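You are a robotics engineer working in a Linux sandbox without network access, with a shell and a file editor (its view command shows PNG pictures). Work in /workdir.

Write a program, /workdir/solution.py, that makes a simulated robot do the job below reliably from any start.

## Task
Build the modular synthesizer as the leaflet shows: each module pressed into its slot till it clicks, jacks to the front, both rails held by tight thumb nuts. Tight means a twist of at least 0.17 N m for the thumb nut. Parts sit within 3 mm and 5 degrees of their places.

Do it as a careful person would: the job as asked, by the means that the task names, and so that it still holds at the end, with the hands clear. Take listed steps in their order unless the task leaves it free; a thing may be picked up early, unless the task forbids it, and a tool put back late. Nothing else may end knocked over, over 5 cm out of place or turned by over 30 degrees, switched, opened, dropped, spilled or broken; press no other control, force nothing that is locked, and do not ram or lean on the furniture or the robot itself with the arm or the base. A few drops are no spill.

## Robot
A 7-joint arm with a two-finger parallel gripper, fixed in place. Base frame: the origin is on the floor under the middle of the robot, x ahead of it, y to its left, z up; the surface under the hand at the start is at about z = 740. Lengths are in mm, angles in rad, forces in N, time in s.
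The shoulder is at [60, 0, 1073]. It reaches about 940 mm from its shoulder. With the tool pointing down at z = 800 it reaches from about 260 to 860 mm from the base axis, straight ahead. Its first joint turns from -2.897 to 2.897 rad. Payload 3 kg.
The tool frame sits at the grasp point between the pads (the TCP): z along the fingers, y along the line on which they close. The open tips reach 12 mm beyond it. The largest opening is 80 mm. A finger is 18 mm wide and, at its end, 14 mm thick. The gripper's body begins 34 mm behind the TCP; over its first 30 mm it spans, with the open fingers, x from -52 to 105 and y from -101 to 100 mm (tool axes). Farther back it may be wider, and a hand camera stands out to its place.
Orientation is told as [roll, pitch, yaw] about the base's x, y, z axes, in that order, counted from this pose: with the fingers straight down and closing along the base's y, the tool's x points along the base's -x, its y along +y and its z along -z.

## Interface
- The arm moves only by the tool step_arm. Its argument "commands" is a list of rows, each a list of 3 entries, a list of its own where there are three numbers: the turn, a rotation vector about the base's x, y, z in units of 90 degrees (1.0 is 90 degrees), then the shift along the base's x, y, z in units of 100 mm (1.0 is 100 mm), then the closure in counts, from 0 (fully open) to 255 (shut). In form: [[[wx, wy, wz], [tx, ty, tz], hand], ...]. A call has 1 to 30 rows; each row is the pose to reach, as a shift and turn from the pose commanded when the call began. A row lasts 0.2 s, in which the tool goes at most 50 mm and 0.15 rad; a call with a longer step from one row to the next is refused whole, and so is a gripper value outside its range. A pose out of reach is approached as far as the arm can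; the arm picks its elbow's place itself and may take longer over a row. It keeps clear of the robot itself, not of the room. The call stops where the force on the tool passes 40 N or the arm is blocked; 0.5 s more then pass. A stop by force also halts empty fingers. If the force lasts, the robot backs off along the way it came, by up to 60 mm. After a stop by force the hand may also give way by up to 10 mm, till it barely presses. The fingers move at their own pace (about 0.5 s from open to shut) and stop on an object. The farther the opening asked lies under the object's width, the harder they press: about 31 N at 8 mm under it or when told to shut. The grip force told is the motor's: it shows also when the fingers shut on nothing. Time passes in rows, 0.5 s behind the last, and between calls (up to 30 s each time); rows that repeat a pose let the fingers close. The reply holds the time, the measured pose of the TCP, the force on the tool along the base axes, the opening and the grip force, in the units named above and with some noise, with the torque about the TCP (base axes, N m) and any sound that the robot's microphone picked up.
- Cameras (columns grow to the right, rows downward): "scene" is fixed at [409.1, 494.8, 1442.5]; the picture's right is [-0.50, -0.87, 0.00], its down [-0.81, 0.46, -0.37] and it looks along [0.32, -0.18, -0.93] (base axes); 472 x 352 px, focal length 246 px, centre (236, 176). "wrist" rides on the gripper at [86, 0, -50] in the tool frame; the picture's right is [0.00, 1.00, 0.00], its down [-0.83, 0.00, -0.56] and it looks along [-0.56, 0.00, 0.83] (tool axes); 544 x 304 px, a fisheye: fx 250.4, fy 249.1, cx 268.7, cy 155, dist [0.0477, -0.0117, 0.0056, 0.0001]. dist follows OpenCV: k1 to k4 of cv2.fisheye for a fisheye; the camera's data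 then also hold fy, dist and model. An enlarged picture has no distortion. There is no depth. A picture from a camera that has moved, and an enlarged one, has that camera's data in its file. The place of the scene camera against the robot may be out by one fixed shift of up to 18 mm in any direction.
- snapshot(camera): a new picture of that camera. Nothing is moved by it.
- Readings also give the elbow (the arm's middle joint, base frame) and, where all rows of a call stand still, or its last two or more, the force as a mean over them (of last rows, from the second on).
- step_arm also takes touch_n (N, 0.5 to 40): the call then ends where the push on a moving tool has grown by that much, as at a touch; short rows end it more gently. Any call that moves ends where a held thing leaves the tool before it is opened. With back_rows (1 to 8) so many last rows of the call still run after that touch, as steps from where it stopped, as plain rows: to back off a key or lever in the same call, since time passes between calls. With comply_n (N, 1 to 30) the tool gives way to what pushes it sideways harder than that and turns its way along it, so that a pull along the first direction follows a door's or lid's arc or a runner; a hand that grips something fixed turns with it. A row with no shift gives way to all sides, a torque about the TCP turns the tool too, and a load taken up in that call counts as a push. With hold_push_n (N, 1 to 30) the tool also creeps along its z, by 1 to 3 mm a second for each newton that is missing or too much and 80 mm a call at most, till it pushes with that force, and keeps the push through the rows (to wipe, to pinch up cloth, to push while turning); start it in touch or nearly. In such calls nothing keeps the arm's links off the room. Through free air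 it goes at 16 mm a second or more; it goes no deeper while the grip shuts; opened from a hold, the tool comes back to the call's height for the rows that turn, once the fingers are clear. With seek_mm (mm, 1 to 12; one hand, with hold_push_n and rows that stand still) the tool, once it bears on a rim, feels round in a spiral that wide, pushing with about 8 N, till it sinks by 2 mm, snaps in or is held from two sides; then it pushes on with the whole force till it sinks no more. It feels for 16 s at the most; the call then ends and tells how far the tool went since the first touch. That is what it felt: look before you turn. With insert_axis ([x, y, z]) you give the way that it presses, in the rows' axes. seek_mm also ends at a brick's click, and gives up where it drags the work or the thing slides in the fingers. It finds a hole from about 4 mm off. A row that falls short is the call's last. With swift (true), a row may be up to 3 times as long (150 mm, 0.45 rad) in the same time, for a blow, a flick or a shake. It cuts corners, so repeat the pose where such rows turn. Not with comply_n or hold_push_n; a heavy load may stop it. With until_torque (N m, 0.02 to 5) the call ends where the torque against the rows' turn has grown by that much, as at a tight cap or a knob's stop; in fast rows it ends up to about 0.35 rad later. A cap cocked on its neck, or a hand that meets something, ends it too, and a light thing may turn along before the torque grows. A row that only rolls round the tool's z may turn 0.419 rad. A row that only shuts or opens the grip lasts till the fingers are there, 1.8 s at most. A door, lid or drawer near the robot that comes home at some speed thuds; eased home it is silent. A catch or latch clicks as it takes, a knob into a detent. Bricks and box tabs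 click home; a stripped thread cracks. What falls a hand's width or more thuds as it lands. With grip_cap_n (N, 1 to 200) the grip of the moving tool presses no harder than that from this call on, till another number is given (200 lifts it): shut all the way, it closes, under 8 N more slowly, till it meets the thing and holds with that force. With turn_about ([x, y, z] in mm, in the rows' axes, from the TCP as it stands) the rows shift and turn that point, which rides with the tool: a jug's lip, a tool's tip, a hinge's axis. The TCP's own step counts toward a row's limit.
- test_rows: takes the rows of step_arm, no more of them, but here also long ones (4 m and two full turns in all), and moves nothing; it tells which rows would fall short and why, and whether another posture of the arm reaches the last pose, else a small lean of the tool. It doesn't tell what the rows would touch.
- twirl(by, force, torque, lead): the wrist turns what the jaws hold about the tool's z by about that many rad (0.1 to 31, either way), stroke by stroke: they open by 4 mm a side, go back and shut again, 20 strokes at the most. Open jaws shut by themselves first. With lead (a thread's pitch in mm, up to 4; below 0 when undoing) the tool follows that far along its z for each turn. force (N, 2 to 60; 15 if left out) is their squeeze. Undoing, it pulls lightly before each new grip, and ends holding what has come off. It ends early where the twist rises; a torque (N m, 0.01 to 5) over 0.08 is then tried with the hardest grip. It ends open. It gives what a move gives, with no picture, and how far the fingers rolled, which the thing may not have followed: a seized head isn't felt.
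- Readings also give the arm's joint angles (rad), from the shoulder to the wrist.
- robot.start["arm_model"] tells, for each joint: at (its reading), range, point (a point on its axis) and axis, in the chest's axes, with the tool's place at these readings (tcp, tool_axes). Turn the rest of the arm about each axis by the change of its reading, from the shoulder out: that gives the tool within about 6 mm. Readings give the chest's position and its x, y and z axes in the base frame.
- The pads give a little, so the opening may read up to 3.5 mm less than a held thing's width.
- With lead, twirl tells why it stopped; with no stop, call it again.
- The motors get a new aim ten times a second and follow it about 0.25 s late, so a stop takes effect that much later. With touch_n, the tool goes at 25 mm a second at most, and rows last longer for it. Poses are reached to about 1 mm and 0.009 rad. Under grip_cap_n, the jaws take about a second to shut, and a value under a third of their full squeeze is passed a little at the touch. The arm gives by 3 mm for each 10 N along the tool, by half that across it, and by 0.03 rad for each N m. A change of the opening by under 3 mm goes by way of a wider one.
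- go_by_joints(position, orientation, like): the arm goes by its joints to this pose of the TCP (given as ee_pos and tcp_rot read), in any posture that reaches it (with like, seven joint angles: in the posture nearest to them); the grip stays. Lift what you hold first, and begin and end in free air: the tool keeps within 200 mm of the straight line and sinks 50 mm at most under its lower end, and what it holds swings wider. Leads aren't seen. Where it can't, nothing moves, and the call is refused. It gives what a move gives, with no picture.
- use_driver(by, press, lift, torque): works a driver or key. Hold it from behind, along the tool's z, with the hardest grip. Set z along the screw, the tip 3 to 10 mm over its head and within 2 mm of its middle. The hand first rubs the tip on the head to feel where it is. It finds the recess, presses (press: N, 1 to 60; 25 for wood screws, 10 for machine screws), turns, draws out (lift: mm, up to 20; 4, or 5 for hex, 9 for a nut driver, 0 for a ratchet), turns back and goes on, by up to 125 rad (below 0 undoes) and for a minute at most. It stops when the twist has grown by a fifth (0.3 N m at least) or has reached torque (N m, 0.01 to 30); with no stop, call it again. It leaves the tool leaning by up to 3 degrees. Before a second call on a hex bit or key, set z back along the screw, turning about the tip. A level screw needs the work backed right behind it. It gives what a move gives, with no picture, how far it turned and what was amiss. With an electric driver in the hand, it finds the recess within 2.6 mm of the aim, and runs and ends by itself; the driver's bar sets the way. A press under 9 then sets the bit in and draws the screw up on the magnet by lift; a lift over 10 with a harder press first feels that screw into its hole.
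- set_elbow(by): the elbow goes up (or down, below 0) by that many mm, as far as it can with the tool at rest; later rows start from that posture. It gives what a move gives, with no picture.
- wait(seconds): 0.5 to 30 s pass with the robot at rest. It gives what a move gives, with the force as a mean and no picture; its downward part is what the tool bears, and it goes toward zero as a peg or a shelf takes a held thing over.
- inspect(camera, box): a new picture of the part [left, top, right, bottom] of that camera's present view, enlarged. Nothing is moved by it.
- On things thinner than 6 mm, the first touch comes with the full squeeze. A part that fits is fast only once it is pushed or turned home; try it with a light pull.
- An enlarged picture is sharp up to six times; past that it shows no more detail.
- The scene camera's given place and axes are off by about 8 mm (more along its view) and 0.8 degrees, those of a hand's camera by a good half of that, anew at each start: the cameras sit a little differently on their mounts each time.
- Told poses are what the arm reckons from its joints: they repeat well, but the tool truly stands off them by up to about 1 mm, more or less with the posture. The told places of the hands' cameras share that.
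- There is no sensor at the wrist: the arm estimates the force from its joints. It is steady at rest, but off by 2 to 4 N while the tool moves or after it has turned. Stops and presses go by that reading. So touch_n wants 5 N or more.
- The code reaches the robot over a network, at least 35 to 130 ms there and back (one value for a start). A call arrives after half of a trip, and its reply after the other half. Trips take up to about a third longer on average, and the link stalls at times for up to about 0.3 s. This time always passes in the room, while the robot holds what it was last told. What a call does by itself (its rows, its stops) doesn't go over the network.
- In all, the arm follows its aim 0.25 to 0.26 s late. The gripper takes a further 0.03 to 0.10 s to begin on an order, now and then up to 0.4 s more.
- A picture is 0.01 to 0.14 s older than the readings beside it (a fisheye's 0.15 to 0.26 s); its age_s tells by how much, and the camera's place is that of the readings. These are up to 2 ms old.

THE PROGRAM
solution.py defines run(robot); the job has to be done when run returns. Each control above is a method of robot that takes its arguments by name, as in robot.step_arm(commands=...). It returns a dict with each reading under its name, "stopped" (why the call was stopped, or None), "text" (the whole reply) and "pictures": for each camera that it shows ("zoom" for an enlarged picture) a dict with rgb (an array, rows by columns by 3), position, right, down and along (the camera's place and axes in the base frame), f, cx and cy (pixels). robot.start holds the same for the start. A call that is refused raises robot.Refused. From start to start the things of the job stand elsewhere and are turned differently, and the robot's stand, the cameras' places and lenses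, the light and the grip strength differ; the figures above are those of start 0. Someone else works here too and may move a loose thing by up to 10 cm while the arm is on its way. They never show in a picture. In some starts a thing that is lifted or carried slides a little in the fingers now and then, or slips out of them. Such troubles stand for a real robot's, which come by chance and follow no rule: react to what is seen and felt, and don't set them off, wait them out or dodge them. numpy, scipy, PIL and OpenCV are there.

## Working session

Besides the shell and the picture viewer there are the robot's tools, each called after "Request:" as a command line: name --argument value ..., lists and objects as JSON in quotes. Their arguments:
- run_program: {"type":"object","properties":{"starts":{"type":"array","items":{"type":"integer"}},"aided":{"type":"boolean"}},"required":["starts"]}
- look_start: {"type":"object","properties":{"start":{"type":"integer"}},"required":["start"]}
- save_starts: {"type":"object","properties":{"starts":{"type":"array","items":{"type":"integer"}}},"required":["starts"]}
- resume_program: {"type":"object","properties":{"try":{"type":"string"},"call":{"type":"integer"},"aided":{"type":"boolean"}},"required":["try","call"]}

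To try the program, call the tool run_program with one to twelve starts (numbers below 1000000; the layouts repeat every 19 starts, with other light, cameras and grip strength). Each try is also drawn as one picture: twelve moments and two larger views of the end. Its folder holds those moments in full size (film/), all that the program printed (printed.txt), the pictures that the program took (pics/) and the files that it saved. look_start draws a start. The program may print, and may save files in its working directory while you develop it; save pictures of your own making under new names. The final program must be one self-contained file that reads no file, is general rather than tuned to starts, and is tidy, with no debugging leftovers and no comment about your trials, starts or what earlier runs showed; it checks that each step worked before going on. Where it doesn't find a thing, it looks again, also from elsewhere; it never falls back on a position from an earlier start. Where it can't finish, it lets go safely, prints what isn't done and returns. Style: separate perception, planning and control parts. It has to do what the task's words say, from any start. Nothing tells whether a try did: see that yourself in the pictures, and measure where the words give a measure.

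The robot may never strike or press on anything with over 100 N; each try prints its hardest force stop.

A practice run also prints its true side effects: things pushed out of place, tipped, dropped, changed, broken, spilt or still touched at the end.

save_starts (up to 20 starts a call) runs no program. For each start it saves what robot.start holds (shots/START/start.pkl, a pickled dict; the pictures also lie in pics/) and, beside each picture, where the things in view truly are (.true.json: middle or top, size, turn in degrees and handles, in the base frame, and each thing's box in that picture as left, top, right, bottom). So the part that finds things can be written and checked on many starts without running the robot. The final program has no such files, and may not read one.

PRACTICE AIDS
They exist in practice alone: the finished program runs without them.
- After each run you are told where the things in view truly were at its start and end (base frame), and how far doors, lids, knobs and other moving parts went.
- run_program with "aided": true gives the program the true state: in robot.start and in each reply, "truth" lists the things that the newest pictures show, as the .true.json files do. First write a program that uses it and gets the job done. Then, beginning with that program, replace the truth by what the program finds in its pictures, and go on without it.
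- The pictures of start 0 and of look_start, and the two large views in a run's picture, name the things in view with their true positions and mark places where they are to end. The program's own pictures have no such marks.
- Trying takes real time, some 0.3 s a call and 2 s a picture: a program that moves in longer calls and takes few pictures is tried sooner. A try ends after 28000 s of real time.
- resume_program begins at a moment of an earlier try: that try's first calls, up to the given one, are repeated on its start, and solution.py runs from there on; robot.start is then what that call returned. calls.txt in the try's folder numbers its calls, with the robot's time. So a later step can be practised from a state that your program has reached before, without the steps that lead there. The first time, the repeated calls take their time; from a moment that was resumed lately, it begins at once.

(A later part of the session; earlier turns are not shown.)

```bash
cd /workdir && wc -l src/*.py && cat src/00_head.py src/10_geometry.py src/20_shape.py
```

```text
    8 src/00_head.py
  151 src/10_geometry.py
  190 src/20_shape.py
  155 src/30_vision.py
  309 src/32_search.py
  143 src/34_bench.py
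  222 src/40_planning.py
  131 src/50_control.py
  421 src/60_task.py
 1730 total
"""Builds the modular synthesizer: six modules, two rails and four thumb nuts.

Perception fits edge models of the parts to pictures of the wrist camera, planning chooses grips
and ways that keep the hand clear, and control drives the arm. The job, at the end, runs the
steps in order, checks each of them and looks again when one goes wrong.

Lengths are in mm and angles in rad; poses are 4 x 4 matrices, in the base frame unless told otherwise.
"""
import contextlib
import functools
import itertools
import re
from dataclasses import dataclass, field, replace

import cv2
import numpy as np
from scipy.optimize import least_squares
from scipy.spatial.transform import Rotation

# ======================================================================== geometry

X, Y, Z = np.eye(3)
HALF_TURN = np.diag([-1.0, -1.0, 1.0, 1.0])


def pose(position=(0, 0, 0), rotation=None):
    matrix = np.eye(4)
    matrix[:3, 3] = position
    if rotation is not None:
        matrix[:3, :3] = rotation
    return matrix


def turn(vector):
    return Rotation.from_rotvec(vector).as_matrix()


def turn_vector(rotation):
    return Rotation.from_matrix(rotation).as_rotvec()


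def inverse(frame):
    return pose(-frame[:3, 3] @ frame[:3, :3], frame[:3, :3].T)


def carry(frame, points):
    return np.asarray(points, float) @ frame[:3, :3].T + frame[:3, 3]


def shifted(frame, shift):
    return pose(frame[:3, 3] + shift, frame[:3, :3])


def length(vectors):
    return np.linalg.norm(vectors, axis=-1)


def unit(vectors):
    return vectors / np.maximum(length(vectors), 1e-9)[..., None]


def wrap(angle, period=2 * np.pi):
    return (angle + period / 2) % period - period / 2


def heading(frame):
    return np.arctan2(frame[1, 0], frame[0, 0])


def tilt(frame):
    return np.arccos(np.clip(frame[2, 2], -1, 1))


def meeting_point(origins, directions):
    """The point nearest to a bundle of rays (leading axes are batches)."""
    across = np.eye(3) - directions[..., :, None] * directions[..., None, :]
    pull = (across @ origins[..., None]).sum(-3)
    return np.linalg.solve(across.sum(-3) + 1e-9 * np.eye(3), pull)[..., 0]


class Solids:
    """Boxes and upright cylinders in one frame, each as (low corner, high corner, is round)."""

    def __init__(self, pieces):
        self.pieces = pieces
        low, high, is_round = (np.array(column) for column in zip(*pieces))
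        self.centre, self.half, self.round = (low + high) / 2, abs(high - low) / 2, is_round
        self.low, self.high = (self.centre - self.half).min(0), (self.centre + self.half).max(0)

    def distance(self, points):
        """Signed distance from each point to the nearest piece."""
        offset = abs(points[:, None] - self.centre)
        excess = offset - self.half
        excess[:, self.round, 0] = length(offset[:, self.round, :2]) - self.half[self.round, 0]
        excess[:, self.round, 1] = -1e3
        return (length(np.maximum(excess, 0)) + np.minimum(excess.max(2), 0)).min(1)

    def hide(self, points, eye, grow=0.0):
        """Whether a piece lies between each point and the eye."""
        half = np.maximum(self.half + grow, 0.01)
        start = points[:, None] - self.centre
        way = (eye - points)[:, None] + 1e-9
        first, second = (-half - start) / way, (half - start) / way
        enter, leave = np.minimum(first, second).max(2), np.maximum(first, second).min(2)
        span = (way[..., :2] ** 2).sum(2)
        middle = -(start[..., :2] * way[..., :2]).sum(2) / span
        chord = np.sqrt(np.maximum(middle ** 2 + (half[:, 0] ** 2 - (start[..., :2] ** 2).sum(2)) / span, 0))
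        enter = np.where(self.round, np.maximum(enter, middle - chord), enter)
        leave = np.where(self.round, np.minimum(leave, middle + chord), leave)
        return (np.minimum(leave, 1) > np.maximum(enter, 0)).any(1)

    def skin(self, spacing):
        """Points spread over the pieces' surfaces."""
        clouds = []
        for centre, half, is_round in zip(self.centre, self.half, self.round):
            cube = grid(*(np.linspace(-1, 1, int(np.ceil(2 * h / spacing)) + 1) for h in half))
            cube = cube[abs(cube).max(1) == 1]
            if is_round:
                cube[:, :2] = unit(cube[:, :2]) * abs(cube[:, :2]).max(1, keepdims=True)
            clouds.append(centre + cube * half)
        return np.vstack(clouds)


def grid(*axes):
    return np.stack(np.meshgrid(*axes, indexing="ij"), -1).reshape(-1, len(axes)).astype(float)


def box(xs, ys, zs):
    """A box from ranges; a single number stands for plus and minus that."""
    ranges = [(-r, r) if np.isscalar(r) else r for r in (xs, ys, zs)]
    return [r[0] for r in ranges], [r[1] for r in ranges], False


def post(x, y, radius, zs):
    return [x - radius, y - radius, zs[0]], [x + radius, y + radius, zs[1]], True


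def line(start, end, spacing=4.0):
    """Samples of a straight edge, each a point followed by its tangent."""
    start, way = np.array(start, float), np.subtract(end, start).astype(float)
    count = max(2, round(length(way) / spacing))
    points = start + way * ((np.arange(count) + 0.5) / count)[:, None]
    return np.c_[points, np.tile(unit(way), (count, 1))]


def loop(corners, spacing=4.0):
    return np.vstack([line(a, b, spacing) for a, b in zip(corners, corners[1:] + corners[:1])])


def rectangle(xs, ys, z, spacing=4.0):
    (x0, y0, _), (x1, y1, _), _ = box(xs, ys, z)
    return loop([(x0, y0, z), (x1, y0, z), (x1, y1, z), (x0, y1, z)], spacing)


def ring(x, y, radius, z, count):
    angle = (np.arange(count) + 0.5) * 2 * np.pi / count
    cos, sin, zero = np.cos(angle), np.sin(angle), np.zeros(count)
    return np.c_[x + radius * cos, y + radius * sin, zero + z, -sin, cos, zero]


# ======================================================================== the kit and the hand

SIDES = (1, -1)
TABLE_HEIGHT = 740.0
BOARD_THICKNESS = 14.0
LEAFLET_ORDER = ("oscillator", "noise", "filter", "envelope", "delay", "output")
SLOT_PITCH, SLOT_FLOOR, SLOT_RIM = 39.0, 8.2, 49.5
CHEEK_TOP, STUD_X, STUD_Y, STUD_TOP = 52.6, 66.0, 128.0, 72.8
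PANEL_TOP, KNOB_TOP, KNOB_WIDTH = 44.1, 63.4, 20.0
RAIL_WIDTH, RAIL_THICKNESS, RAIL_REST = 16.0, 8.0, 8.0
NUT_WIDTH, NUT_HEIGHT, THREAD_PITCH, THREAD_TRAVEL = 24.4, 13.0, 1.0, 6.2
NUT_GRIP, TIGHT_TORQUE = 33, 0.2
FINGERTIP, WIDEST_GAP = 12.0, 80.0
KIT = {**dict.fromkeys(LEAFLET_ORDER, 1), "rail": 2, "nut": 4}
CLICKS = {"snap", "click"}


@dataclass
class Shape:
    """A rigid thing: its bulk, the edges that show on it, and a few of them to search with."""
    solids: Solids
    edges: np.ndarray = None
    posts: list = field(default_factory=list)
    sketch: np.ndarray = None
    long_edges: list = field(default_factory=list)

    @property
    def middle(self):
        return (self.solids.low + self.solids.high) / 2

    @property
    def core(self):
        """A point in the bulk: near the middle, but off a nut's hole."""
        return self.middle + 8 * X

    def outline(self, eye):
        """The edge samples that can be seen from the eye, flanks of cylinders included."""
        samples = [self.edges]
        for low, high, _ in self.posts:
            axis = np.add(low, high) * [0.5, 0.5, 0]
            radius, toward = (high[0] - low[0]) / 2, (eye - axis) * [1, 1, 0]
            if length(toward) > 2 * radius:
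                for side in SIDES:
                    flank = axis + turn(Z * side * np.arccos(radius / length(toward))) @ unit(toward) * radius
                    samples.append(line(flank + Z * low[2], flank + Z * high[2], 2.5))
        samples = np.vstack(samples)
        return samples[~self.solids.hide(samples[:, :3], eye, -0.3)]


@dataclass(eq=False)
class Thing:
    name: str
    shape: Shape
    frame: np.ndarray
    match: float = 0.0

    @property
    def middle(self):
        return carry(self.frame, self.shape.middle)


def module_shape(trimmer_ys):
    """Origin under the body, x from the jacks toward the name, z along the big knob."""
    under = PANEL_TOP - 2.2
    posts = [post(0, 0, KNOB_WIDTH / 2, (PANEL_TOP, KNOB_TOP))]
    posts += [post(36, y, 4.75, (PANEL_TOP, 50.3)) for y in trimmer_ys]
    jacks = [post(-46, 9 * side, 4.4, (PANEL_TOP, 47.4)) for side in SIDES]
    edges = [rectangle(66.5, 19, PANEL_TOP, 2.5), rectangle(66.5, 19, under, 5), rectangle(49.5, 16.3, 0, 8),
             ring(0, 0, 10, KNOB_TOP, 24), ring(0, 0, 10, PANEL_TOP, 24), rectangle((2.6, 10), 1, KNOB_TOP, 2)]
    edges += [ring(36, y, 4.75, z, 10) for y in trimmer_ys for z in (PANEL_TOP, 50.3)]
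    sketch = [rectangle(66.5, 19, PANEL_TOP, 13), ring(0, 0, 10, KNOB_TOP, 8), ring(0, 0, 10, PANEL_TOP, 6)]
    for side in SIDES:
        flank = 16.3 * side
        edges += [ring(-46, 9 * side, 1.75, 47.4, 10), ring(-46, 9 * side, 4.1, 47.4, 6),
                  loop([(-40, flank, 8), (40, flank, 8), (40, flank, 34), (-40, flank, 34)], 8)]
        edges += [line((49.5 * end, flank, 0), (49.5 * end, flank, under), 8) for end in SIDES]
        sketch.append(ring(-46, 9 * side, 4.1, 47.4, 3))
    solids = Solids([box(49.5, 16.3, (0, under + 1)), box(66.5, 19, (under, PANEL_TOP))] + posts + jacks)
    return Shape(solids, np.vstack(edges), posts, np.vstack(sketch), [(66.5, 19 * s, PANEL_TOP) for s in SIDES])


def tumbled_shape(module):
    """The module's shape with its body in the sketch, for when the panel may face away."""
    sketch = [module.sketch[:32], rectangle(49.5, 16.3, 0, 16)]
    sketch += [loop([(-40, y, 8), (40, y, 8), (40, y, 34), (-40, y, 34)], 16) for y in (16.3, -16.3)]
    return replace(module, sketch=np.vstack(sketch), long_edges=module.long_edges + [(49.5, 16.3 * s, 0) for s in SIDES])


def case_shape():
    """Origin under the middle, x toward the back, y toward the first slot."""
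    top = CHEEK_TOP - 0.2
    studs = [post(STUD_X * a, STUD_Y * b, 2.8, (top, STUD_TOP)) for a in SIDES for b in SIDES]
    pieces = [box(78, 119, (0, SLOT_FLOOR))] + studs
    edges = [loop([(-78, -80.6, 18.7), (-78, 80.6, 18.7), (-78, 80.6, 39.7), (-78, -80.6, 39.7)], 10)]
    sketch = []
    for side in SIDES:
        cheek = (117.3 * side, 139.4 * side)
        pieces += [box(77.2, cheek, (0, top)), box((50.7 * side, 78 * side), 119, (0, SLOT_RIM))]
        edges += [rectangle(77.1, cheek, top)] + [ring(STUD_X * a, STUD_Y * side, 2.2, STUD_TOP, 8) for a in SIDES]
        edges += [line((x * side, -117, SLOT_RIM), (x * side, 117, SLOT_RIM)) for x in (50.7, 78)]
        sketch += [rectangle(77.1, cheek, top, 25), line((50.7 * side, -117, SLOT_RIM), (50.7 * side, 117, SLOT_RIM), 40)]
    for y in (np.arange(5) - 2) * SLOT_PITCH:
        pieces.append(box(52, (y - 2.5, y + 2.5), (0, 46.4)))
        edges += [line((-50, y + 2.5 * side, 46.4), (50, y + 2.5 * side, 46.4), 10) for side in SIDES]
        sketch.append(line((-50, y, 48), (50, y, 48), 50))
    edges += [rectangle(30, (y - 4, y + 4), SLOT_FLOOR + 0.1) for y in (np.arange(6) - 2.5) * SLOT_PITCH]
    long_edges = [(77, y * side, top) for y in (117.3, 139.4) for side in SIDES]
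    return Shape(Solids(pieces), np.vstack(edges), studs, np.vstack(sketch), long_edges)


def board_shape():
    """The kit board with its blocks and rail rests, and the table under it, in the case's frame."""
    pieces = [box((-202, 98), 380, (-BOARD_THICKNESS - 1, 0)), box(900, 1200, (-200, -BOARD_THICKNESS))]
    for a, b in itertools.product(SIDES, SIDES):
        pieces += [box((79 * a, 89 * a), (100 * b, 129 * b), (0, 12)), box((37 * a, 66 * a), (141 * b, 151 * b), (0, 12))]
    return Shape(Solids(pieces + [box((-194, -106), (85 * side, 95 * side), (0, 8)) for side in SIDES]))


def rail_shape():
    """Origin in the middle, x along the rail, z along its holes."""
    half = RAIL_THICKNESS / 2
    edges = [rectangle(140, 7.85, half * side, 6) for side in SIDES]
    edges += [ring(STUD_Y * end, 0, 3.6, half * side, 14) for end in SIDES for side in SIDES]
    edges += [line((140 * end, -7, half * side), (140 * end, 7, half * side), 3) for end in SIDES for side in SIDES]
    sketch = [rectangle(140, 7.85, half, 28)] + [ring(STUD_Y * end, 0, 3.6, half, 5) for end in SIDES]
    return Shape(Solids([box(140, RAIL_WIDTH / 2, half)]), np.vstack(edges), [], np.vstack(sketch),
                 [(140, 7.85 * side, half) for side in SIDES])


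def nut_shape():
    """Origin under the collar, z along the thread."""
    radius = NUT_WIDTH / 2
    knurl = post(0, 0, radius, (4, NUT_HEIGHT))
    edges = [ring(0, 0, radius, NUT_HEIGHT, 36), ring(0, 0, radius, 4, 36),
             ring(0, 0, 2.8, NUT_HEIGHT, 14), ring(0, 0, 2.8, 0, 14)]
    sketch = [ring(0, 0, radius, NUT_HEIGHT, 12), ring(0, 0, radius, 4, 8), ring(0, 0, 2.8, NUT_HEIGHT, 4)]
    return Shape(Solids([knurl, post(0, 0, 7, (0, 5))]), np.vstack(edges), [knurl], np.vstack(sketch))


def finger_solids(gap):
    """The two fingers in the tool's frame."""
    stages = (((-6, FINGERTIP), 0, 14.5), ((-16, -6), 7, 20), ((-23, -16), 10, 24), ((-38, -23), 12, 27))
    return Solids([box(9, (side * (gap / 2 + inner), side * (gap / 2 + outer)), zs)
                   for side in SIDES for zs, inner, outer in stages])


def pads_shape(gap):
    """The edges of the fingertips that the wrist camera sees, in the tool's frame."""
    edges = []
    for side in SIDES:
        inner, seam, outer = (side * (gap / 2 + depth) for depth in (0.5, 9, 14.05))
        edges += [line((x, inner, z), (x, seam, z), 1) for x, z in ((-9, -5.4), (9, -5.4), (9, 9.3))]
        edges += [line((9, seam, -5), (9, seam, 9), 1), line((9, outer, -3.4), (9, outer, 7.3), 2)]
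    cores = [box(8, (side * (gap / 2 + 1), side * (gap / 2 + 8)), (-4, 8)) for side in SIDES]
    return Shape(Solids(cores), np.vstack(edges))


CASE, BOARD, RAIL, NUT, ANY_MODULE = case_shape(), board_shape(), rail_shape(), nut_shape(), module_shape(())
MODULES = {name: module_shape((9, -9) if name in ("oscillator", "filter", "envelope") else (0,))
           for name in LEAFLET_ORDER}
TUMBLED_MODULE = tumbled_shape(ANY_MODULE)
RAIL_ENDS = Shape(RAIL.solids, RAIL.edges[(abs(RAIL.edges[:, 0]) > 120) & (abs(RAIL.edges[:, 3]) < 0.9)])
LEAFLET = Shape(Solids([box((-2, 120), 270, (-30, 290))]))
PALM = Solids([box(22, 103, (-75, -37)), box((-53, -22), 17, (-80, -42)), box((74, 116), 15, (-90, -43)),
               box((22, 74), 15, (-95, -65)), post(0, 0, 48, (-230, -75))])


def joined(things):
    """Things that stand square to the first of them, as one thing in its frame."""
    pieces, edges, posts = [], [], []
    for thing in things:
        place, shape = inverse(things[0].frame) @ thing.frame, thing.shape
        pieces += [(*carry(place, (low, high)), is_round) for low, high, is_round in shape.solids.pieces]
        posts += [(*carry(place, (low, high)), True) for low, high, _ in shape.posts]
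        edges.append(np.c_[carry(place, shape.edges[:, :3]), shape.edges[:, 3:] @ place[:3, :3].T])
    shape = Shape(Solids(pieces), np.vstack(edges), posts)
    shape.sketch = shape.outline(1000 * Z)[::12]
    return Thing(things[0].name, shape, things[0].frame)


def room_for(points, things, enough=25.0):
    """The least distance from the points to the things, told up to enough."""
    least = enough
    for thing in things:
        solids, local = thing.shape.solids, carry(inverse(thing.frame), points)
        near = local[((local > solids.low - max(least, 0)) & (local < solids.high + max(least, 0))).all(1)]
        if len(near):
            least = min(least, solids.distance(near).min())
    return least
```

```bash
cd /workdir && cat src/40_planning.py src/34_bench.py
```

```text
# ======================================================================== planning

DOWN = np.diag([-1.0, 1.0, -1.0])
SHOULDER, ARM_LENGTH = np.array([60.0, 0.0, 1073.0]), 719.0
WRIST_BEHIND, WRIST_ASIDE, WRIST_RANGE = 207.0, 88.0, (-1.8, 3.35)
PALM_SKIN = PALM.skin(7)
SURVEY_POSES = (((-90, 0, 256), 0, 0.25), ((-40, 255, 200), 0, 0.25), ((-50, 130, 176), -0.7, 0),
                ((-30, 0, 176), 0, -0.3), ((-50, -130, 176), 0.7, 0), ((-40, -255, 200), 0, 0.25))
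CASE_ANGLES = ((0.8, 0), (0, 0.25), (-0.8, 0))


def hand_rotation(yaw, pitch):
    return turn(Z * yaw) @ turn(Y * pitch) @ DOWN


def hand_pose(position, yaw=0.0, lean=(0, 0)):
    return pose(position, turn([*lean, 0]) @ turn(Z * yaw) @ DOWN)


def bearing(frame):
    return np.arctan2(frame[1, 3], frame[0, 3])


def hand_numbers(tool):
    """Position, yaw and lean of the hand, the yaw counted so that the wrist can take it."""
    up = -tool[:3, 2]
    lean = unit(np.cross(Z, up)) * np.arccos(np.clip(up[2], -1, 1))
    middle = bearing(tool) + np.mean(WRIST_RANGE)
    yaw = middle + wrap(heading(turn(-lean) @ tool[:3, :3] @ DOWN) - middle)
    return np.r_[tool[:3, 3], yaw, lean[:2]]


def between(start, goal, stride, swing=0.13):
    """Evenly spaced hand poses after start up to goal."""
    first, last = hand_numbers(start), hand_numbers(goal)
    way = last - first
    count = int(np.ceil(max(length(way[:3]) / stride, (abs(way[3]) + length(way[4:])) / swing, 1e-6)))
    return [hand_pose(n[:3], n[3], n[4:]) for n in np.linspace(first, last, count + 1)[1:]]


def spare_reach(tool):
    """How much farther the arm could stretch with the hand in that pose."""
    shoulder = carry(inverse(tool), SHOULDER)
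    return ARM_LENGTH - np.hypot(length(shoulder[:2]) - WRIST_ASIDE, shoulder[2] + WRIST_BEHIND)


def strain(tool):
    return max(0.0, 20 - spare_reach(tool)) / 100


def suits_arm(tool):
    numbers = hand_numbers(tool)
    yaw_suits = WRIST_RANGE[0] < numbers[3] - bearing(tool) < WRIST_RANGE[1]
    return yaw_suits and length(numbers[4:]) < 1.05 and spare_reach(tool) > 2


@functools.cache
def finger_skin(gap):
    return finger_solids(gap).skin(3.5)


def hand_room(tool, gap, obstacles):
    """The hand's clearance beyond the least that it needs."""
    return min(room_for(carry(tool, finger_skin(round(gap))), obstacles) - 1.0,
               room_for(carry(tool, PALM_SKIN), obstacles) - 3.0)


def route(start, goal, gap, obstacles, load=None):
    """Waypoints of the lowest clear way up, across and down; load is a held thing's skin in the tool's frame."""
    def is_clear(tool, margin):
        return (load is None or room_for(carry(tool, load), obstacles) > margin) and hand_room(tool, gap, obstacles) > margin

    if all(is_clear(tool, 12) for tool in between(start, goal, 12, 0.1)):
        return [goal]
    for rise in np.arange(0, 200, 4):
        z = max(start[2, 3], goal[2, 3]) + rise
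        over_start, over_goal = (shifted(end, Z * (z - end[2, 3])) for end in (start, goal))
        if all(is_clear(tool, 6) for tool in [over_start] + between(over_start, over_goal, 10, 0.08)):
            return [over_start, over_goal, goal]
    return None


def lookout(camera, target, distance, yaw=0.0, pitch=0.0):
    """The hand pose whose camera has the target in the part of its picture that the fingers leave free."""
    rotation = hand_rotation(yaw, pitch)
    sight = camera[:3, 3] + distance * unit(camera[:3, 2] - 0.12 * camera[:3, 1])
    return pose(target - rotation @ sight, rotation)


def search_spots(case, near):
    """Where to look for a missing thing, and whether for a fallen one: the board first, then the table round it."""
    def nearest_first(spots):
        return sorted(carry(case.frame, spots), key=lambda spot: length(spot - near))

    board = grid((-10, -120), (265, -265, 0), [0])
    table = [*grid([-290], (0, 260, -260), [0]), *grid((-120, 80), (470, -470), [0]), *grid([130], (300, -300, 0), [0])]
    return [(spot, False) for spot in nearest_first(board)] + [(spot, True) for spot in nearest_first([*board, *table])]


@dataclass
class Seat:
    """A part's place in the case's frame.

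    The part meets the case at depth over that place, passes through the poses way_in, and is let go at release."""
    name: str
    frame: np.ndarray
    depth: float
    release: float
    way_in: list = field(default_factory=list)


def seat_of_module(name):
    """The module dips its front end into the slot and draws it to the wall before it is levelled."""
    frame, depth = pose((0, (2.5 - LEAFLET_ORDER.index(name)) * SLOT_PITCH, SLOT_FLOOR)), SLOT_RIM - SLOT_FLOOR
    way_in = [pose((x, 0, depth + z), turn(-Y * dip)) for x, z, dip in ((3, 7, 0.08), (3, 0, 0.08), (-1.5, 0, 0.08), (-1.5, -6, 0))]
    return Seat(name, frame, depth, 1.5, way_in + [pose(Z * (depth - 15))])


def seat_of_rail(end):
    frame = pose((STUD_X * end, 0, CHEEK_TOP + RAIL_THICKNESS / 2), turn(Z * np.pi / 2))
    return Seat("rail", frame, STUD_TOP - CHEEK_TOP, 9.0)


def seat_of_nut(end, side):
    """Where the nut rests on the start of its thread."""
    height = CHEEK_TOP + RAIL_THICKNESS + THREAD_TRAVEL
    return Seat("nut", pose((STUD_X * end, STUD_Y * side, height)), STUD_TOP - height, -4.0)


def symmetries(shape):
    """Turns that leave the shape as it is."""
    if shape is RAIL:
        return [pose(rotation=turn(axis * np.pi)) for axis in (0 * X, X, Y, Z)]
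    return [pose(rotation=turn(Z * spin)) for spin in np.arange(12 if shape is NUT else 1) * np.pi / 6]


def lies_at(thing, goal):
    """Whether the thing is at the goal, in any of the ways round that are alike."""
    misses = [inverse(goal @ way) @ thing.frame for way in symmetries(thing.shape)]
    spin = 0.3 if thing.shape is NUT else 0.04
    return any(length(miss[:3, 3]) < 4 and tilt(miss) < 0.25 and abs(heading(miss)) < spin for miss in misses)


@dataclass
class Grip:
    """The hand's pose to take a thing, and its pose in the thing's frame once it has shut."""
    tool: np.ndarray
    hold: np.ndarray
    width: float
    opening: float
    cost: float


def both_ways(angles):
    return [0] + [angle * side for angle in angles for side in SIDES]


def possible_grips(thing, exact):
    """Ways to take the thing between the pads, the plainest first; unless exact, also askew ones."""
    if thing.shape is RAIL:
        faces = [(turn(X * quarter * np.pi / 2), *((RAIL_THICKNESS, RAIL_WIDTH) if quarter % 2 == 0
                                                   else (RAIL_WIDTH, RAIL_THICKNESS))) for quarter in range(4)]
        holds = [(face @ turn(Z * spin), height / 2 - 6.5, width, 0) for face, height, width in faces for spin in (0, np.pi)]
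    else:
        tips, width = (2.3, NUT_WIDTH) if thing.shape is NUT else (PANEL_TOP + 5, KNOB_WIDTH)
        spins = np.arange(-12, 12) * np.pi / 12
        costs = abs(wrap(spins + heading(thing.frame))) if thing.shape is NUT else abs(spins) + abs(np.sin(2 * spins))
        holds = [(turn(Z * spin), tips, width, 0.03 * cost) for spin, cost in zip(spins, costs)]
    leans = [0.15, 0.3, 0.45] + ([] if exact else [0.6, 0.8, 1.0])
    rolls = [0.04] * (thing.shape is RAIL) + ([] if exact else [0.1, 0.15, 0.2] if thing.shape is NUT else [0.15, 0.3])
    rises = (0, 3, 6) if tilt(thing.frame) > 0.7 and thing.shape is not RAIL else (0,)
    grips = []
    for (face, tips, width, cost), lean, roll, rise in itertools.product(holds, both_ways(leans), both_ways(rolls), rises):
        height = tips + FINGERTIP * np.cos(lean) + 9 * abs(np.sin(lean)) + 27 * abs(roll) * (thing.shape is not RAIL)
        hold = pose(face[:, 2] * height + thing.frame[2, :3] * rise, face @ turn(Y * lean) @ DOWN)
        hold = hold @ pose(Z * 9, turn(X * roll)) @ pose(-Z * 9)
        tool = thing.frame @ hold
        if suits_arm(tool):
            cost += lean ** 2 + 4 * roll ** 2 + 2 * (1 + tool[2, 2]) + 0.02 * rise + strain(tool)
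            grips += [Grip(tool, hold, width, width + 14, cost), Grip(tool, hold, width, width + 6, cost + 0.06)]
    return sorted(grips, key=lambda grip: grip.cost)


def transfers(thing, grips, goals, obstacles, release):
    """Pairs of a grip and a goal for which the hand is clear both in taking the thing and in letting it go."""
    def is_clear(tool, gap, things):
        return all(hand_room(tool @ pose(-Z * back), gap, things) > 0 for back in (0, 8, 16, 30))

    def effort(start, end):
        return abs(hand_numbers(end)[3] - hand_numbers(start)[3]) + 10 * strain(end)

    for grip in grips:
        if is_clear(grip.tool, grip.opening, obstacles + [thing]):
            ends = [(effort(grip.tool, end @ grip.hold) + 0.2 * rank, end) for rank, goal in enumerate(goals)
                    for end in goal @ symmetries(thing.shape) if suits_arm(end @ grip.hold)]
            clear = (end for _, end in sorted(ends, key=lambda pair: pair[0])
                     if is_clear(shifted(end @ grip.hold, Z * max(release + 1, 3)), grip.width + 5, obstacles))
            yield from ((grip, end) for end in itertools.islice(clear, 2))


def resting_places(thing, bench):
    """Free places on the board to set the thing down and take it anew, the nearest first."""
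    if thing.shape is RAIL:
        flat = [pose((x, 0, RAIL_REST + RAIL_THICKNESS / 2), turn(Z * np.pi / 2)) for x in (-150, -135, -175)]
        places = flat + [place @ pose(Z * 4, turn(X * 0.7 * side)) for place in flat for side in SIDES]
    else:
        places = [pose((x, y * side, 0), turn(Z * spin)) for x in (-120, -50, 20) for y in (215, 265, 315)
                  for side in SIDES for spin in ((0,) if thing.shape is NUT else (0, np.pi / 2, -np.pi / 2, np.pi))]
    others, skin = bench.things(thing)[1:], thing.shape.solids.skin(8)
    free = [place for place in bench.case.frame @ places if room_for(carry(place, skin), others) > 15]
    return sorted(free, key=lambda place: length(place[:3, 3] - thing.middle) + 200 * tilt(place))[:16]


def turning_range(position, obstacles):
    """The widest span of yaws, up to one stroke's worth, through which the upright hand can turn there."""
    yaws = bearing(pose(position)) + np.arange(WRIST_RANGE[0] + 0.5, WRIST_RANGE[1] - 0.5, 0.1)
    clear = [room_for(carry(hand_pose(position, yaw), PALM_SKIN), obstacles) > 10 for yaw in yaws]
    runs = [[yaw for _, yaw in run] for is_clear, run in itertools.groupby(zip(clear, yaws), lambda pair: pair[0]) if is_clear]
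    widest = max(runs, key=len, default=yaws[:1])[:32]
    return widest[0], widest[-1]


FINDERS = {"rail": find_rails, "nut": find_nuts, **dict.fromkeys(LEAFLET_ORDER, find_modules)}


def refit(thing, views, others, freedom=ANY_WAY, slack=0.0):
    """The thing's pose and match in new pictures, if it has shifted by up to slack on the level."""
    starts = [thing.frame]
    if slack:
        steps = np.arange(-slack, slack + 1, 2)
        starts += likeliest(thing.shape, np.array([shifted(thing.frame, s) for s in grid(steps, steps, [0])]), views, 2)
    fits = [fit(thing.shape, start, views, others, freedom) for start in starts]
    return Thing(thing.name, thing.shape, *max(fits, key=lambda result: result[1]))


def recognise(thing, views, others, heights):
    """The thing as close pictures show it, or None if they show no such thing there."""
    freedom = LEVEL if tilt(thing.frame) < 0.01 else ANY_WAY
    seen = refit(thing, views, others, freedom, 8)
    if thing.name in MODULES:
        turned = refit(Thing(thing.name, thing.shape, seen.frame @ HALF_TURN), views, others, freedom)
        note("turned", turned.match)  #DEV
        seen = max(seen, turned, key=lambda candidate: candidate.match)
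    seen = level_if_near(seen, views, others, heights)
    note("confirm", thing.name, seen.middle, diff(seen.frame, thing.frame), seen.match, error(seen))  #DEV
    if seen.match < GOOD_MATCH or thing.name in MODULES and module_name(seen.frame, views, others) != thing.name:
        return None
    return seen


def is_still_there(thing, view, others):
    """Whether the part of the thing that a close picture shows is where it should be."""
    frame, match = fit(thing.shape, thing.frame, [view], others, (2, 2, 2, 0.02, 0.02, 0.02), (8, 4, 2), 0.02)
    note("still", diff(frame, thing.frame), match)  #DEV
    return match == 0 or match > POOR_MATCH and length(frame[:3, 3] - thing.frame[:3, 3]) < 5


def refit_in_seat(thing, views, others):
    """The thing as it lies in its seat; a rail may also show to have caught on top of a stud."""
    seated = refit(thing, views, others, NEARBY)
    rise = STUD_TOP - CHEEK_TOP
    snags = [pose(Z * rise / 2, turn(Y * end * rise / 2 / STUD_Y)) for end in SIDES] + [pose(Z * rise)]
    caught = [Thing(thing.name, RAIL, *fit(RAIL, thing.frame @ snag, views, others)) for snag in snags if thing.shape is RAIL]
    note("sits", thing.name, diff(seated.frame, thing.frame), seated.match, np.array([(c.match, c.middle[2] - thing.middle[2]) for c in caught]).ravel(), error(seated))  #DEV
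    caught = [rail for rail in caught if rail.middle[2] > thing.middle[2] + rise / 3]
    return max([seated, *caught], key=lambda candidate: candidate.match)


def refit_in_hand(thing, view):
    """The held thing's pose, allowing for a slide and a swing between the pads."""
    shape, steps = thing.shape, np.arange(-10, 10.1, 1.0)
    swings = turn(np.outer(np.arange(-0.48, 0.49, 0.03), Y))
    moves = np.array([pose(slide, swing) for swing in swings for slide in grid(steps, [0], steps)])
    starts = [thing.frame] + likeliest(shape, view.tool @ moves @ inverse(view.tool) @ thing.frame, [view], 2)
    fits = [fit(shape, start, [view], (), (3, 3, 3, 0.05, 0.05, 0.1), (6, 3, 1.5)) for start in starts]
    best = max(fits, key=lambda result: result[1])
    return Thing(thing.name, shape, *(best if best[1] > fits[0][1] + 0.03 else fits[0]))


class Bench:
    """What is known of the things on the table."""

    def __init__(self):
        self.case = self.case_home = self.leaflet = None
        self.loose, self.fitted = [], []

    @property
    def floor(self):
        return self.case.frame[2, 3]

    def things(self, *without):
        if self.case is None:
            return []
        fixed = [Thing("board", BOARD, self.case.frame), self.case, self.leaflet]
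        return [thing for thing in fixed + self.fitted + self.loose if thing and thing not in without]

    def forget(self, thing):
        for group in (self.loose, self.fitted):
            if thing in group:
                group.remove(thing)

    def has_all(self, name):
        return sum(thing.name == name for thing in self.loose + self.fitted) >= KIT[name]

    def rest_heights(self, thing):
        lift = RAIL_THICKNESS / 2 if thing.shape is RAIL else 0
        return [self.floor + lift + z for z in (0, -BOARD_THICKNESS, RAIL_REST)]

    def is_plausible(self, thing):
        """Whether the thing rests on something without being inside anything."""
        others, skin = self.things(thing), carry(thing.frame, thing.shape.solids.skin(4))
        return -3 < room_for(skin, others) < 4 and room_for(carry(thing.frame, [thing.shape.core]), others) > 0.5

    def in_sight(self, thing, view):
        points = carry(thing.frame, thing.shape.sketch[:, :3])
        return length(thing.middle - view.eye) < 400 and view.sees(points, self.things(thing)).mean() > 0.7

    def move_case(self, frame):
        motion = frame @ inverse(self.case.frame)
        self.case.frame = frame
        for thing in self.fitted:
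            thing.frame = motion @ thing.frame

    def track_case(self, views, *screens):
        """Follows the case's small shifts between its blocks."""
        if views:
            work, play = joined([self.case, *self.fitted]), (1, 1, 0.3, 1e-5, 1e-5, 0.004)
            frame, match = fit(work.shape, self.case_home, views, [*self.loose, *screens], play, least_seen=0.02)
            note("case", frame[:3, 3], diff(frame, self.case_home), match, error(Thing("module case", CASE, frame)))  #DEV
            if match > POOR_MATCH:
                self.move_case(frame)

    def locate_case(self, views):
        """Finds the case and what is in it anew; tells whether it is near where it was."""
        work = refit(joined([self.case, *self.fitted]), views, self.loose, LEVEL, 24)
        note("located", work.frame[:3, 3], diff(work.frame, self.case_home), work.match)  #DEV
        if work.match > POOR_MATCH:
            self.case_home = work.frame
            self.move_case(work.frame)
        return work.match > POOR_MATCH

    def add(self, thing):
        """Takes a loose thing into the stock, which keeps the best matched up to the kit's number."""
        kin = sorted([thing, *(t for t in self.loose if t.name == thing.name)], key=lambda t: -t.match)
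        wanted = KIT[thing.name] - sum(t.name == thing.name for t in self.fitted)
        self.loose = [t for t in self.loose if t not in kin] + kin[:wanted]

    def take_stock(self, views, finders, fallen=False):
        """Forgets loose things that have left their places, and adds those that the finders see."""
        finders = list(finders)
        for thing in list(self.loose):
            showing = [view for view in views if self.in_sight(thing, view)]
            if showing:
                seen = refit(thing, showing, self.things(thing), (3, 3, 1, 0.01, 0.01, 0.05))
                if seen.match < GOOD_MATCH or length(seen.middle - thing.middle) > 3:
                    note("gone", thing.name, thing.middle, seen.match, seen.middle)  #DEV
                    self.forget(thing)
                    finders.append(FINDERS[thing.name])
        for finder in (find_modules, find_rails, find_nuts):
            for thing in finder(views, self.floor, self.things(), fallen) if finder in finders else []:
                note("found", thing.name, thing.middle, tilt(thing.frame), thing.match, self.is_plausible(thing))  #DEV
                if self.is_plausible(thing):
                    self.add(thing)
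```

```bash
cd /workdir && cat src/50_control.py src/60_task.py | cut -c1-220 | head -330
```

```text
# ======================================================================== control

class Setback(Exception):
    """A step went wrong in a way that looking again and trying anew may mend."""


class Arm:
    """The robot's motions, senses and wrist camera."""

    MOST_ROWS = 22

    def __init__(self, robot):
        self.robot, self.reading = robot, robot.start
        self.aim, self.opening, self.holding = self.tool, self.gap, False
        self.mount, self.sounds = np.eye(4), set()
        view = View(robot.start["pictures"]["wrist"], self.tool, self.gap, self.mount)
        self.camera = inverse(self.tool) @ view.told
        middle, half = view.size // 2, view.size.min() // 2 - 5
        self.field = [int(edge) for edge in (*(middle - half), *(middle + half))]

    @property
    def tool(self):
        return pose(self.reading["ee_pos"], Rotation.from_euler("xyz", self.reading["tcp_rot"]).as_matrix() @ DOWN)

    @property
    def gap(self):
        return min(self.reading["finger_gap"], WIDEST_GAP)

    def row(self, shift=(0, 0, 0), rotation=(0, 0, 0), opening=None):
        closure = round(255 * (1 - (self.opening if opening is None else opening) / WIDEST_GAP))
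        return [(np.array(rotation) / (np.pi / 2)).tolist(), (np.array(shift) / 100).tolist(), max(int(closure), 0)]

    def rows_to(self, tools):
        aim = self.aim
        return [self.row(tool[:3, 3] - aim[:3, 3], turn_vector(tool[:3, :3] @ aim[:3, :3].T)) for tool in tools]

    def read(self, reading, goal=None):
        """Takes in the reply to a call that was to end at the goal, or wherever it felt its way to."""
        self.reading, stopped = reading, reading["stopped"] or ""
        if "row's line" in stopped and goal is not None:
            way = unit(goal[:3, 3] - self.aim[:3, 3])
            self.aim = shifted(goal, way * (way @ (self.tool[:3, 3] - goal[:3, 3])))
        else:
            self.aim = self.tool if stopped or goal is None else goal
        for heard in re.findall(r"heard:(.*)", reading["text"]):
            self.sounds.update(re.findall(r"\w+", heard))
        logged(reading)  #DEV
        if self.holding and (self.gap < 3 or "left the tool" in stopped):
            self.holding = False
            raise Setback("the part has slipped out of the fingers")

    def step(self, rows, goal, **options):
        self.read(self.robot.step_arm(commands=rows, **options), goal)
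        if self.reading["stopped"] and "touch_n" not in options:
            raise Setback(f"the arm was {self.reading['stopped']}")

    def is_at(self, goal, within):
        miss = inverse(goal) @ self.tool
        return length(miss[:3, 3]) < within and length(turn_vector(miss[:3, :3])) < within / 100

    def follow(self, waypoints, stride=45):
        """Goes through the waypoints in free air and checks that it got there."""
        for within in (1.8, 4):
            legs = [(a, b) for a, b in zip([self.aim] + waypoints, waypoints) if not np.allclose(a, b)]
            tools = [tool for start, end in legs for tool in between(start, end, stride) + [end]]
            for first in range(0, len(tools), self.MOST_ROWS):
                batch = tools[first:first + self.MOST_ROWS]
                self.step(self.rows_to(batch), batch[-1])
            if self.is_at(waypoints[-1], within):
                return
            if length(np.array(self.reading["contact_force"])) > 12:
                raise Setback("the hand met something on its way")
            note("RESYNC", diff(self.tool, self.aim))  #DEV
            self.aim, waypoints = self.tool, waypoints[-1:]
        raise Setback("the arm fell short of its aim")

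    def feel(self, goal, force):
        """Creeps toward the goal; tells whether that much force stopped it."""
        stride = max(4.0, length(goal[:3, 3] - self.aim[:3, 3]) / self.MOST_ROWS)
        self.step(self.rows_to(between(self.aim, goal, stride)), goal, touch_n=force)
        return bool(self.reading["stopped"])

    def seek(self):
        """Bears down lightly and feels round until the held thing sinks."""
        self.read(self.robot.step_arm(commands=[self.row()] * 3, hold_push_n=6, seek_mm=6, insert_axis=[0, 0, -1]))

    def push(self, depth):
        """Aims that much deeper than what the hand is touching, and eases off again."""
        self.step([self.row(-Z * depth * share) for share in (0.25, 0.5, 0.75, 1, 1, 1, 1, 0.5, 0, 0)], self.aim)

    def set_fingers(self, opening, **options):
        self.opening, self.holding = opening, False
        self.step([self.row()] * 2, self.aim, **options)

    def grasp(self, width):
        """Shuts the fingers; tells whether they hold something of about that width."""
        self.set_fingers(0, grip_cap_n=200)
        self.holding = abs(self.gap - width) < 3
        return self.holding

    def can_reach(self, *goals):
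        tools = [self.aim]
        for goal in goals:
            tools += between(tools[-1], goal, 250, 0.8)
        try:
            return "fall short" not in self.robot.test_rows(commands=self.rows_to(tools[1:]))["text"]
        except self.robot.Refused:
            return False

    def look(self, wide=False):
        if wide:
            picture = self.robot.snapshot(camera="wrist")["pictures"]["wrist"]
        else:
            picture = self.robot.inspect(camera="wrist", box=self.field)["pictures"]["zoom"]
        keep(picture, self)  #DEV
        return View(picture, self.tool, self.gap, self.mount)

    def stroke(self, angle, sink):
        """Shuts the fingers, turns clockwise while sinking, opens them and turns back."""
        shares = np.linspace(0, 1, int(np.ceil(angle / 0.35)) + 1)
        rows = [self.row(-Z * sink * share, -Z * angle * share, 0) for share in [*shares, 1]]
        rows += [self.row(-Z * sink, -Z * angle * share) for share in shares[::-1]]
        self.step(rows, shifted(self.aim, -Z * sink), grip_cap_n=NUT_GRIP)

    def twist(self, torque):
        """Turns what is between the fingers clockwise; tells whether the twist rose to the torque."""
        self.read(self.robot.twirl(by=1.0, force=NUT_GRIP, torque=torque, lead=THREAD_PITCH))
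        self.opening = self.gap
        return "rose to the torque" in self.reading["text"]


# ======================================================================== the job

class Scout:
    """Moves the hand about the bench and finds things with its camera."""

    def __init__(self, robot):
        self.arm, self.bench = Arm(robot), Bench()
        self.lost_at = None

    def go(self, goal, load=None):
        waypoints = route(self.arm.aim, goal, self.arm.gap, self.bench.things(), load)
        if waypoints is None:
            raise Setback("there is no clear way for the hand")
        self.arm.follow(waypoints, 45 if load is None else 25)

    def look_from(self, tools):
        """A picture from the first of the poses that is clear and in reach, as a list of one or none."""
        for tool in tools:
            if suits_arm(tool) and hand_room(tool, self.arm.gap, self.bench.things()) > 12 and self.arm.can_reach(tool):
                self.go(tool)
                return [self.arm.look()]
        return []

    def look_at(self, target, distance, angles):
        """Pictures of the target at these yaws and pitches, or as near to them as the arm gets."""
        if self.arm.opening < WIDEST_GAP:
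            self.go(shifted(self.arm.aim, Z * max(0, self.bench.floor + 110 - self.arm.aim[2, 3])))
            self.arm.set_fingers(WIDEST_GAP)
        views = []
        for yaw, pitch in angles:
            views += self.look_from(lookout(self.arm.camera, target, distance + back, yaw, pitch - ease)
                                    for ease in (0, 0.15, 0.3, 0.5) for back in (0, 40, 80))
        return views

    def survey(self):
        """Finds the case, calibrates the camera on the scene and takes stock of the parts."""
        arm, bench = self.arm, self.bench
        arm.set_fingers(WIDEST_GAP)
        for x, y in itertools.product((540, 400, 660), (80, -220, 380)):
            arm.follow([hand_pose((x, y, TABLE_HEIGHT + 320), lean=(0, 0.2))])
            case = find_case(arm.look(wide=True))
            if case and case.match > GOOD_MATCH:
                break
        else:
            raise Setback("the case is not to be seen")
        views = []
        for position, yaw, pitch in SURVEY_POSES:
            views += self.look_from(case.frame @ pose(position - X * back, hand_rotation(yaw, pitch - back / 300))
                                    for back in (0, 25, 50, 90))
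        mount, points = calibrate(views)
        if mount is None:
            raise Setback("too little is in view to calibrate the camera")
        arm.mount = mount
        case = refit(case, views, (), UPRIGHT, 10)
        case.frame, case.match = fit(CASE, case.frame, views, (), UPRIGHT, (8, 4, 2, 1))
        note("survey", diff(mount, np.eye(4)), diff(case.frame, np.eye(4)), case.match)  #DEV
        if case.match < GOOD_MATCH:
            raise Setback("the case is not where it seemed to be")
        bench.case, bench.case_home, bench.leaflet = case, case.frame, find_leaflet(points, case)
        for view in (views[1], views[-1], views[0]):
            bench.take_stock([view], FINDERS.values())

    def inspect_case(self):
        """Looks at the case from three sides and finds its place anew; gives those pictures."""
        case = self.bench.case
        views = self.look_at(case.middle, 300, [(heading(case.frame) + yaw, pitch) for yaw, pitch in CASE_ANGLES])
        if not views or not self.bench.locate_case(views):
            raise Setback("the case is not where it was")
        return views

    def confirm(self, thing):
        """Looks closely at a loose thing and updates its pose; tells whether it is there."""
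        bench, flat = self.bench, tilt(thing.frame) < 0.01
        if thing.shape is RAIL:
            yaw = wrap(heading(thing.frame) + np.pi / 2, np.pi)
            angles = [(yaw, 0.3), (yaw + 0.8, 0), (yaw - 0.8, 0)]
            views = self.look_at(thing.middle + 45 * X * flat, 300, angles[:1] if flat else angles)
        else:
            angles = [(0, 0.1), (0.9, 0), (-0.9, 0), (0, 0.5)]
            views = self.look_at(thing.middle, 185, angles[:1] if flat else angles)
        if not any(bench.in_sight(thing, view) for view in views):
            views += self.look_at(thing.middle, 220, [(0, 0.6), (1.5, 0.2), (-1.3, 0.2)])
        seen = views and recognise(thing, views, bench.things(thing), bench.rest_heights(thing))
        if not seen:
            return False
        thing.frame, thing.match = seen.frame, seen.match
        bench.take_stock(views, [])
        if thing.shape is RAIL:
            bench.track_case(views)
        return thing in bench.loose

    def search(self, name, spot, fallen):
        """Looks round a spot for things of that name; tells whether all of them are accounted for."""
        if not self.bench.has_all(name):
            angles = [(0, 0.4), (1.2, 0.15), (0, -0.05), (-1.1, 0.15)]
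            views = self.look_at(np.r_[spot[:2], self.bench.floor + 20], 290, angles if fallen else angles[:1])
            if len(views) > fallen:
                self.bench.take_stock(views, [FINDERS[name]], fallen)
        return self.bench.has_all(name)

    def find(self, name, near):
        """A loose thing of that name, freshly seen; one that was lost comes first."""
        bench, phantoms = self.bench, []
        spots = search_spots(bench.case, near if self.lost_at is None else self.lost_at)
        while True:
            if self.lost_at is not None:
                near, self.lost_at = self.lost_at, None
                if not self.search(name, near, False):
                    self.search(name, near, True)
            bench.loose = [t for t in bench.loose if sum(length(t.middle - place) < 8 for place in phantoms) < 2]
            known = [thing for thing in bench.loose if thing.name == name]
            if known and len(phantoms) < 8:
                thing = min(known, key=lambda t: length(t.middle - near) - 3 * t.middle[2])
                if self.confirm(thing):
                    return thing
                bench.forget(thing)
                phantoms.append(thing.middle)
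                self.lost_at = thing.middle
            elif spots:
                self.search(name, *spots.pop(0))
            else:
                raise Setback(f"no {name} is to be seen")


class Handler(Scout):
    """Takes things up, carries them and leaves them in their seats."""

    def __init__(self, robot):
        super().__init__(robot)
        self.held = self.hold = None

    def plan(self, thing, goals, seat=None):
        """A grip and a goal within the arm's reach; the goals are mere resting places unless a seat is given."""
        grips, release = possible_grips(thing, exact=seat is not None), seat.release if seat else 0
        for grip, goal in itertools.islice(transfers(thing, grips, goals, self.bench.things(thing), release), 40):
            end = goal @ grip.hold
            if self.arm.can_reach(grip.tool @ pose(-Z * 30), grip.tool, shifted(end, Z * 60), end):
                return grip, goal
        return None, None

    def take(self, thing, grip):
        arm, bench = self.arm, self.bench
        note("take", thing.name, hand_numbers(grip.tool), grip.opening, grip.cost)  #DEV
        arm.set_fingers(grip.opening)
        self.go(grip.tool @ pose(-Z * 30))
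        bench.forget(thing)
        self.lost_at = thing.middle
        if not is_still_there(thing, arm.look(), bench.things()):
            raise Setback(f"the {thing.name} has been moved")
        arm.feel(grip.tool, 9)
        if not arm.is_at(grip.tool, 3):
            raise Setback(f"the fingers met something beside the {thing.name}")
        hold = inverse(thing.frame) @ arm.tool @ pose(-Y * (inverse(grip.tool) @ arm.tool)[1, 3])
        if not arm.grasp(grip.width):
            raise Setback(f"the {thing.name} does not sit right between the fingers")
        if arm.feel(shifted(arm.aim, Z * 10), 16):
            arm.set_fingers(grip.opening)
            raise Setback(f"the {thing.name} is stuck")
        self.held, self.hold = thing, pose(hold[:3, 3], grip.hold[:3, :3])

    def carry_over(self, goal, height):
        """Brings the held thing over the goal and sees how it sits in the fingers; gives that picture."""
        self.go(shifted(goal @ self.hold, Z * height), carry(inverse(self.hold), self.held.shape.solids.skin(4)))
        if self.held.shape is RAIL:
            return []
        view = self.arm.look()
        seen = refit_in_hand(self.in_hand(), view)
        note("held", seen.name, diff(seen.frame, self.in_hand().frame), seen.match, error(seen))  #DEV
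        if seen.match > POOR_MATCH:
            self.hold = inverse(seen.frame) @ view.tool
        return [view]

    def in_hand(self):
        return Thing(self.held.name, self.held.shape, self.arm.tool @ inverse(self.hold))

    def height_over(self, goal):
        return self.in_hand().frame[2, 3] - goal[2, 3]

    def let_go(self, play):
        self.held.frame = self.in_hand().frame
        self.bench.loose.append(self.held)
        self.held = self.lost_at = None
        self.arm.set_fingers(self.arm.gap + play)
        self.arm.follow([self.arm.aim @ pose(-Z * 26)], 12)

    def set_down(self, goal):
        thing = self.held
        self.carry_over(goal, 15)
        self.arm.feel(shifted(goal @ self.hold, Z * 0.5), 7)
        self.let_go(8)
        thing.frame = goal

    def insert(self, seat, way_round):
        """Lowers the held thing into its seat, feeling round where it catches, and lets it go."""
        arm, bench = self.arm, self.bench
        for _ in range(3):
            views = self.carry_over(bench.case.frame @ way_round, seat.depth + 9)
```

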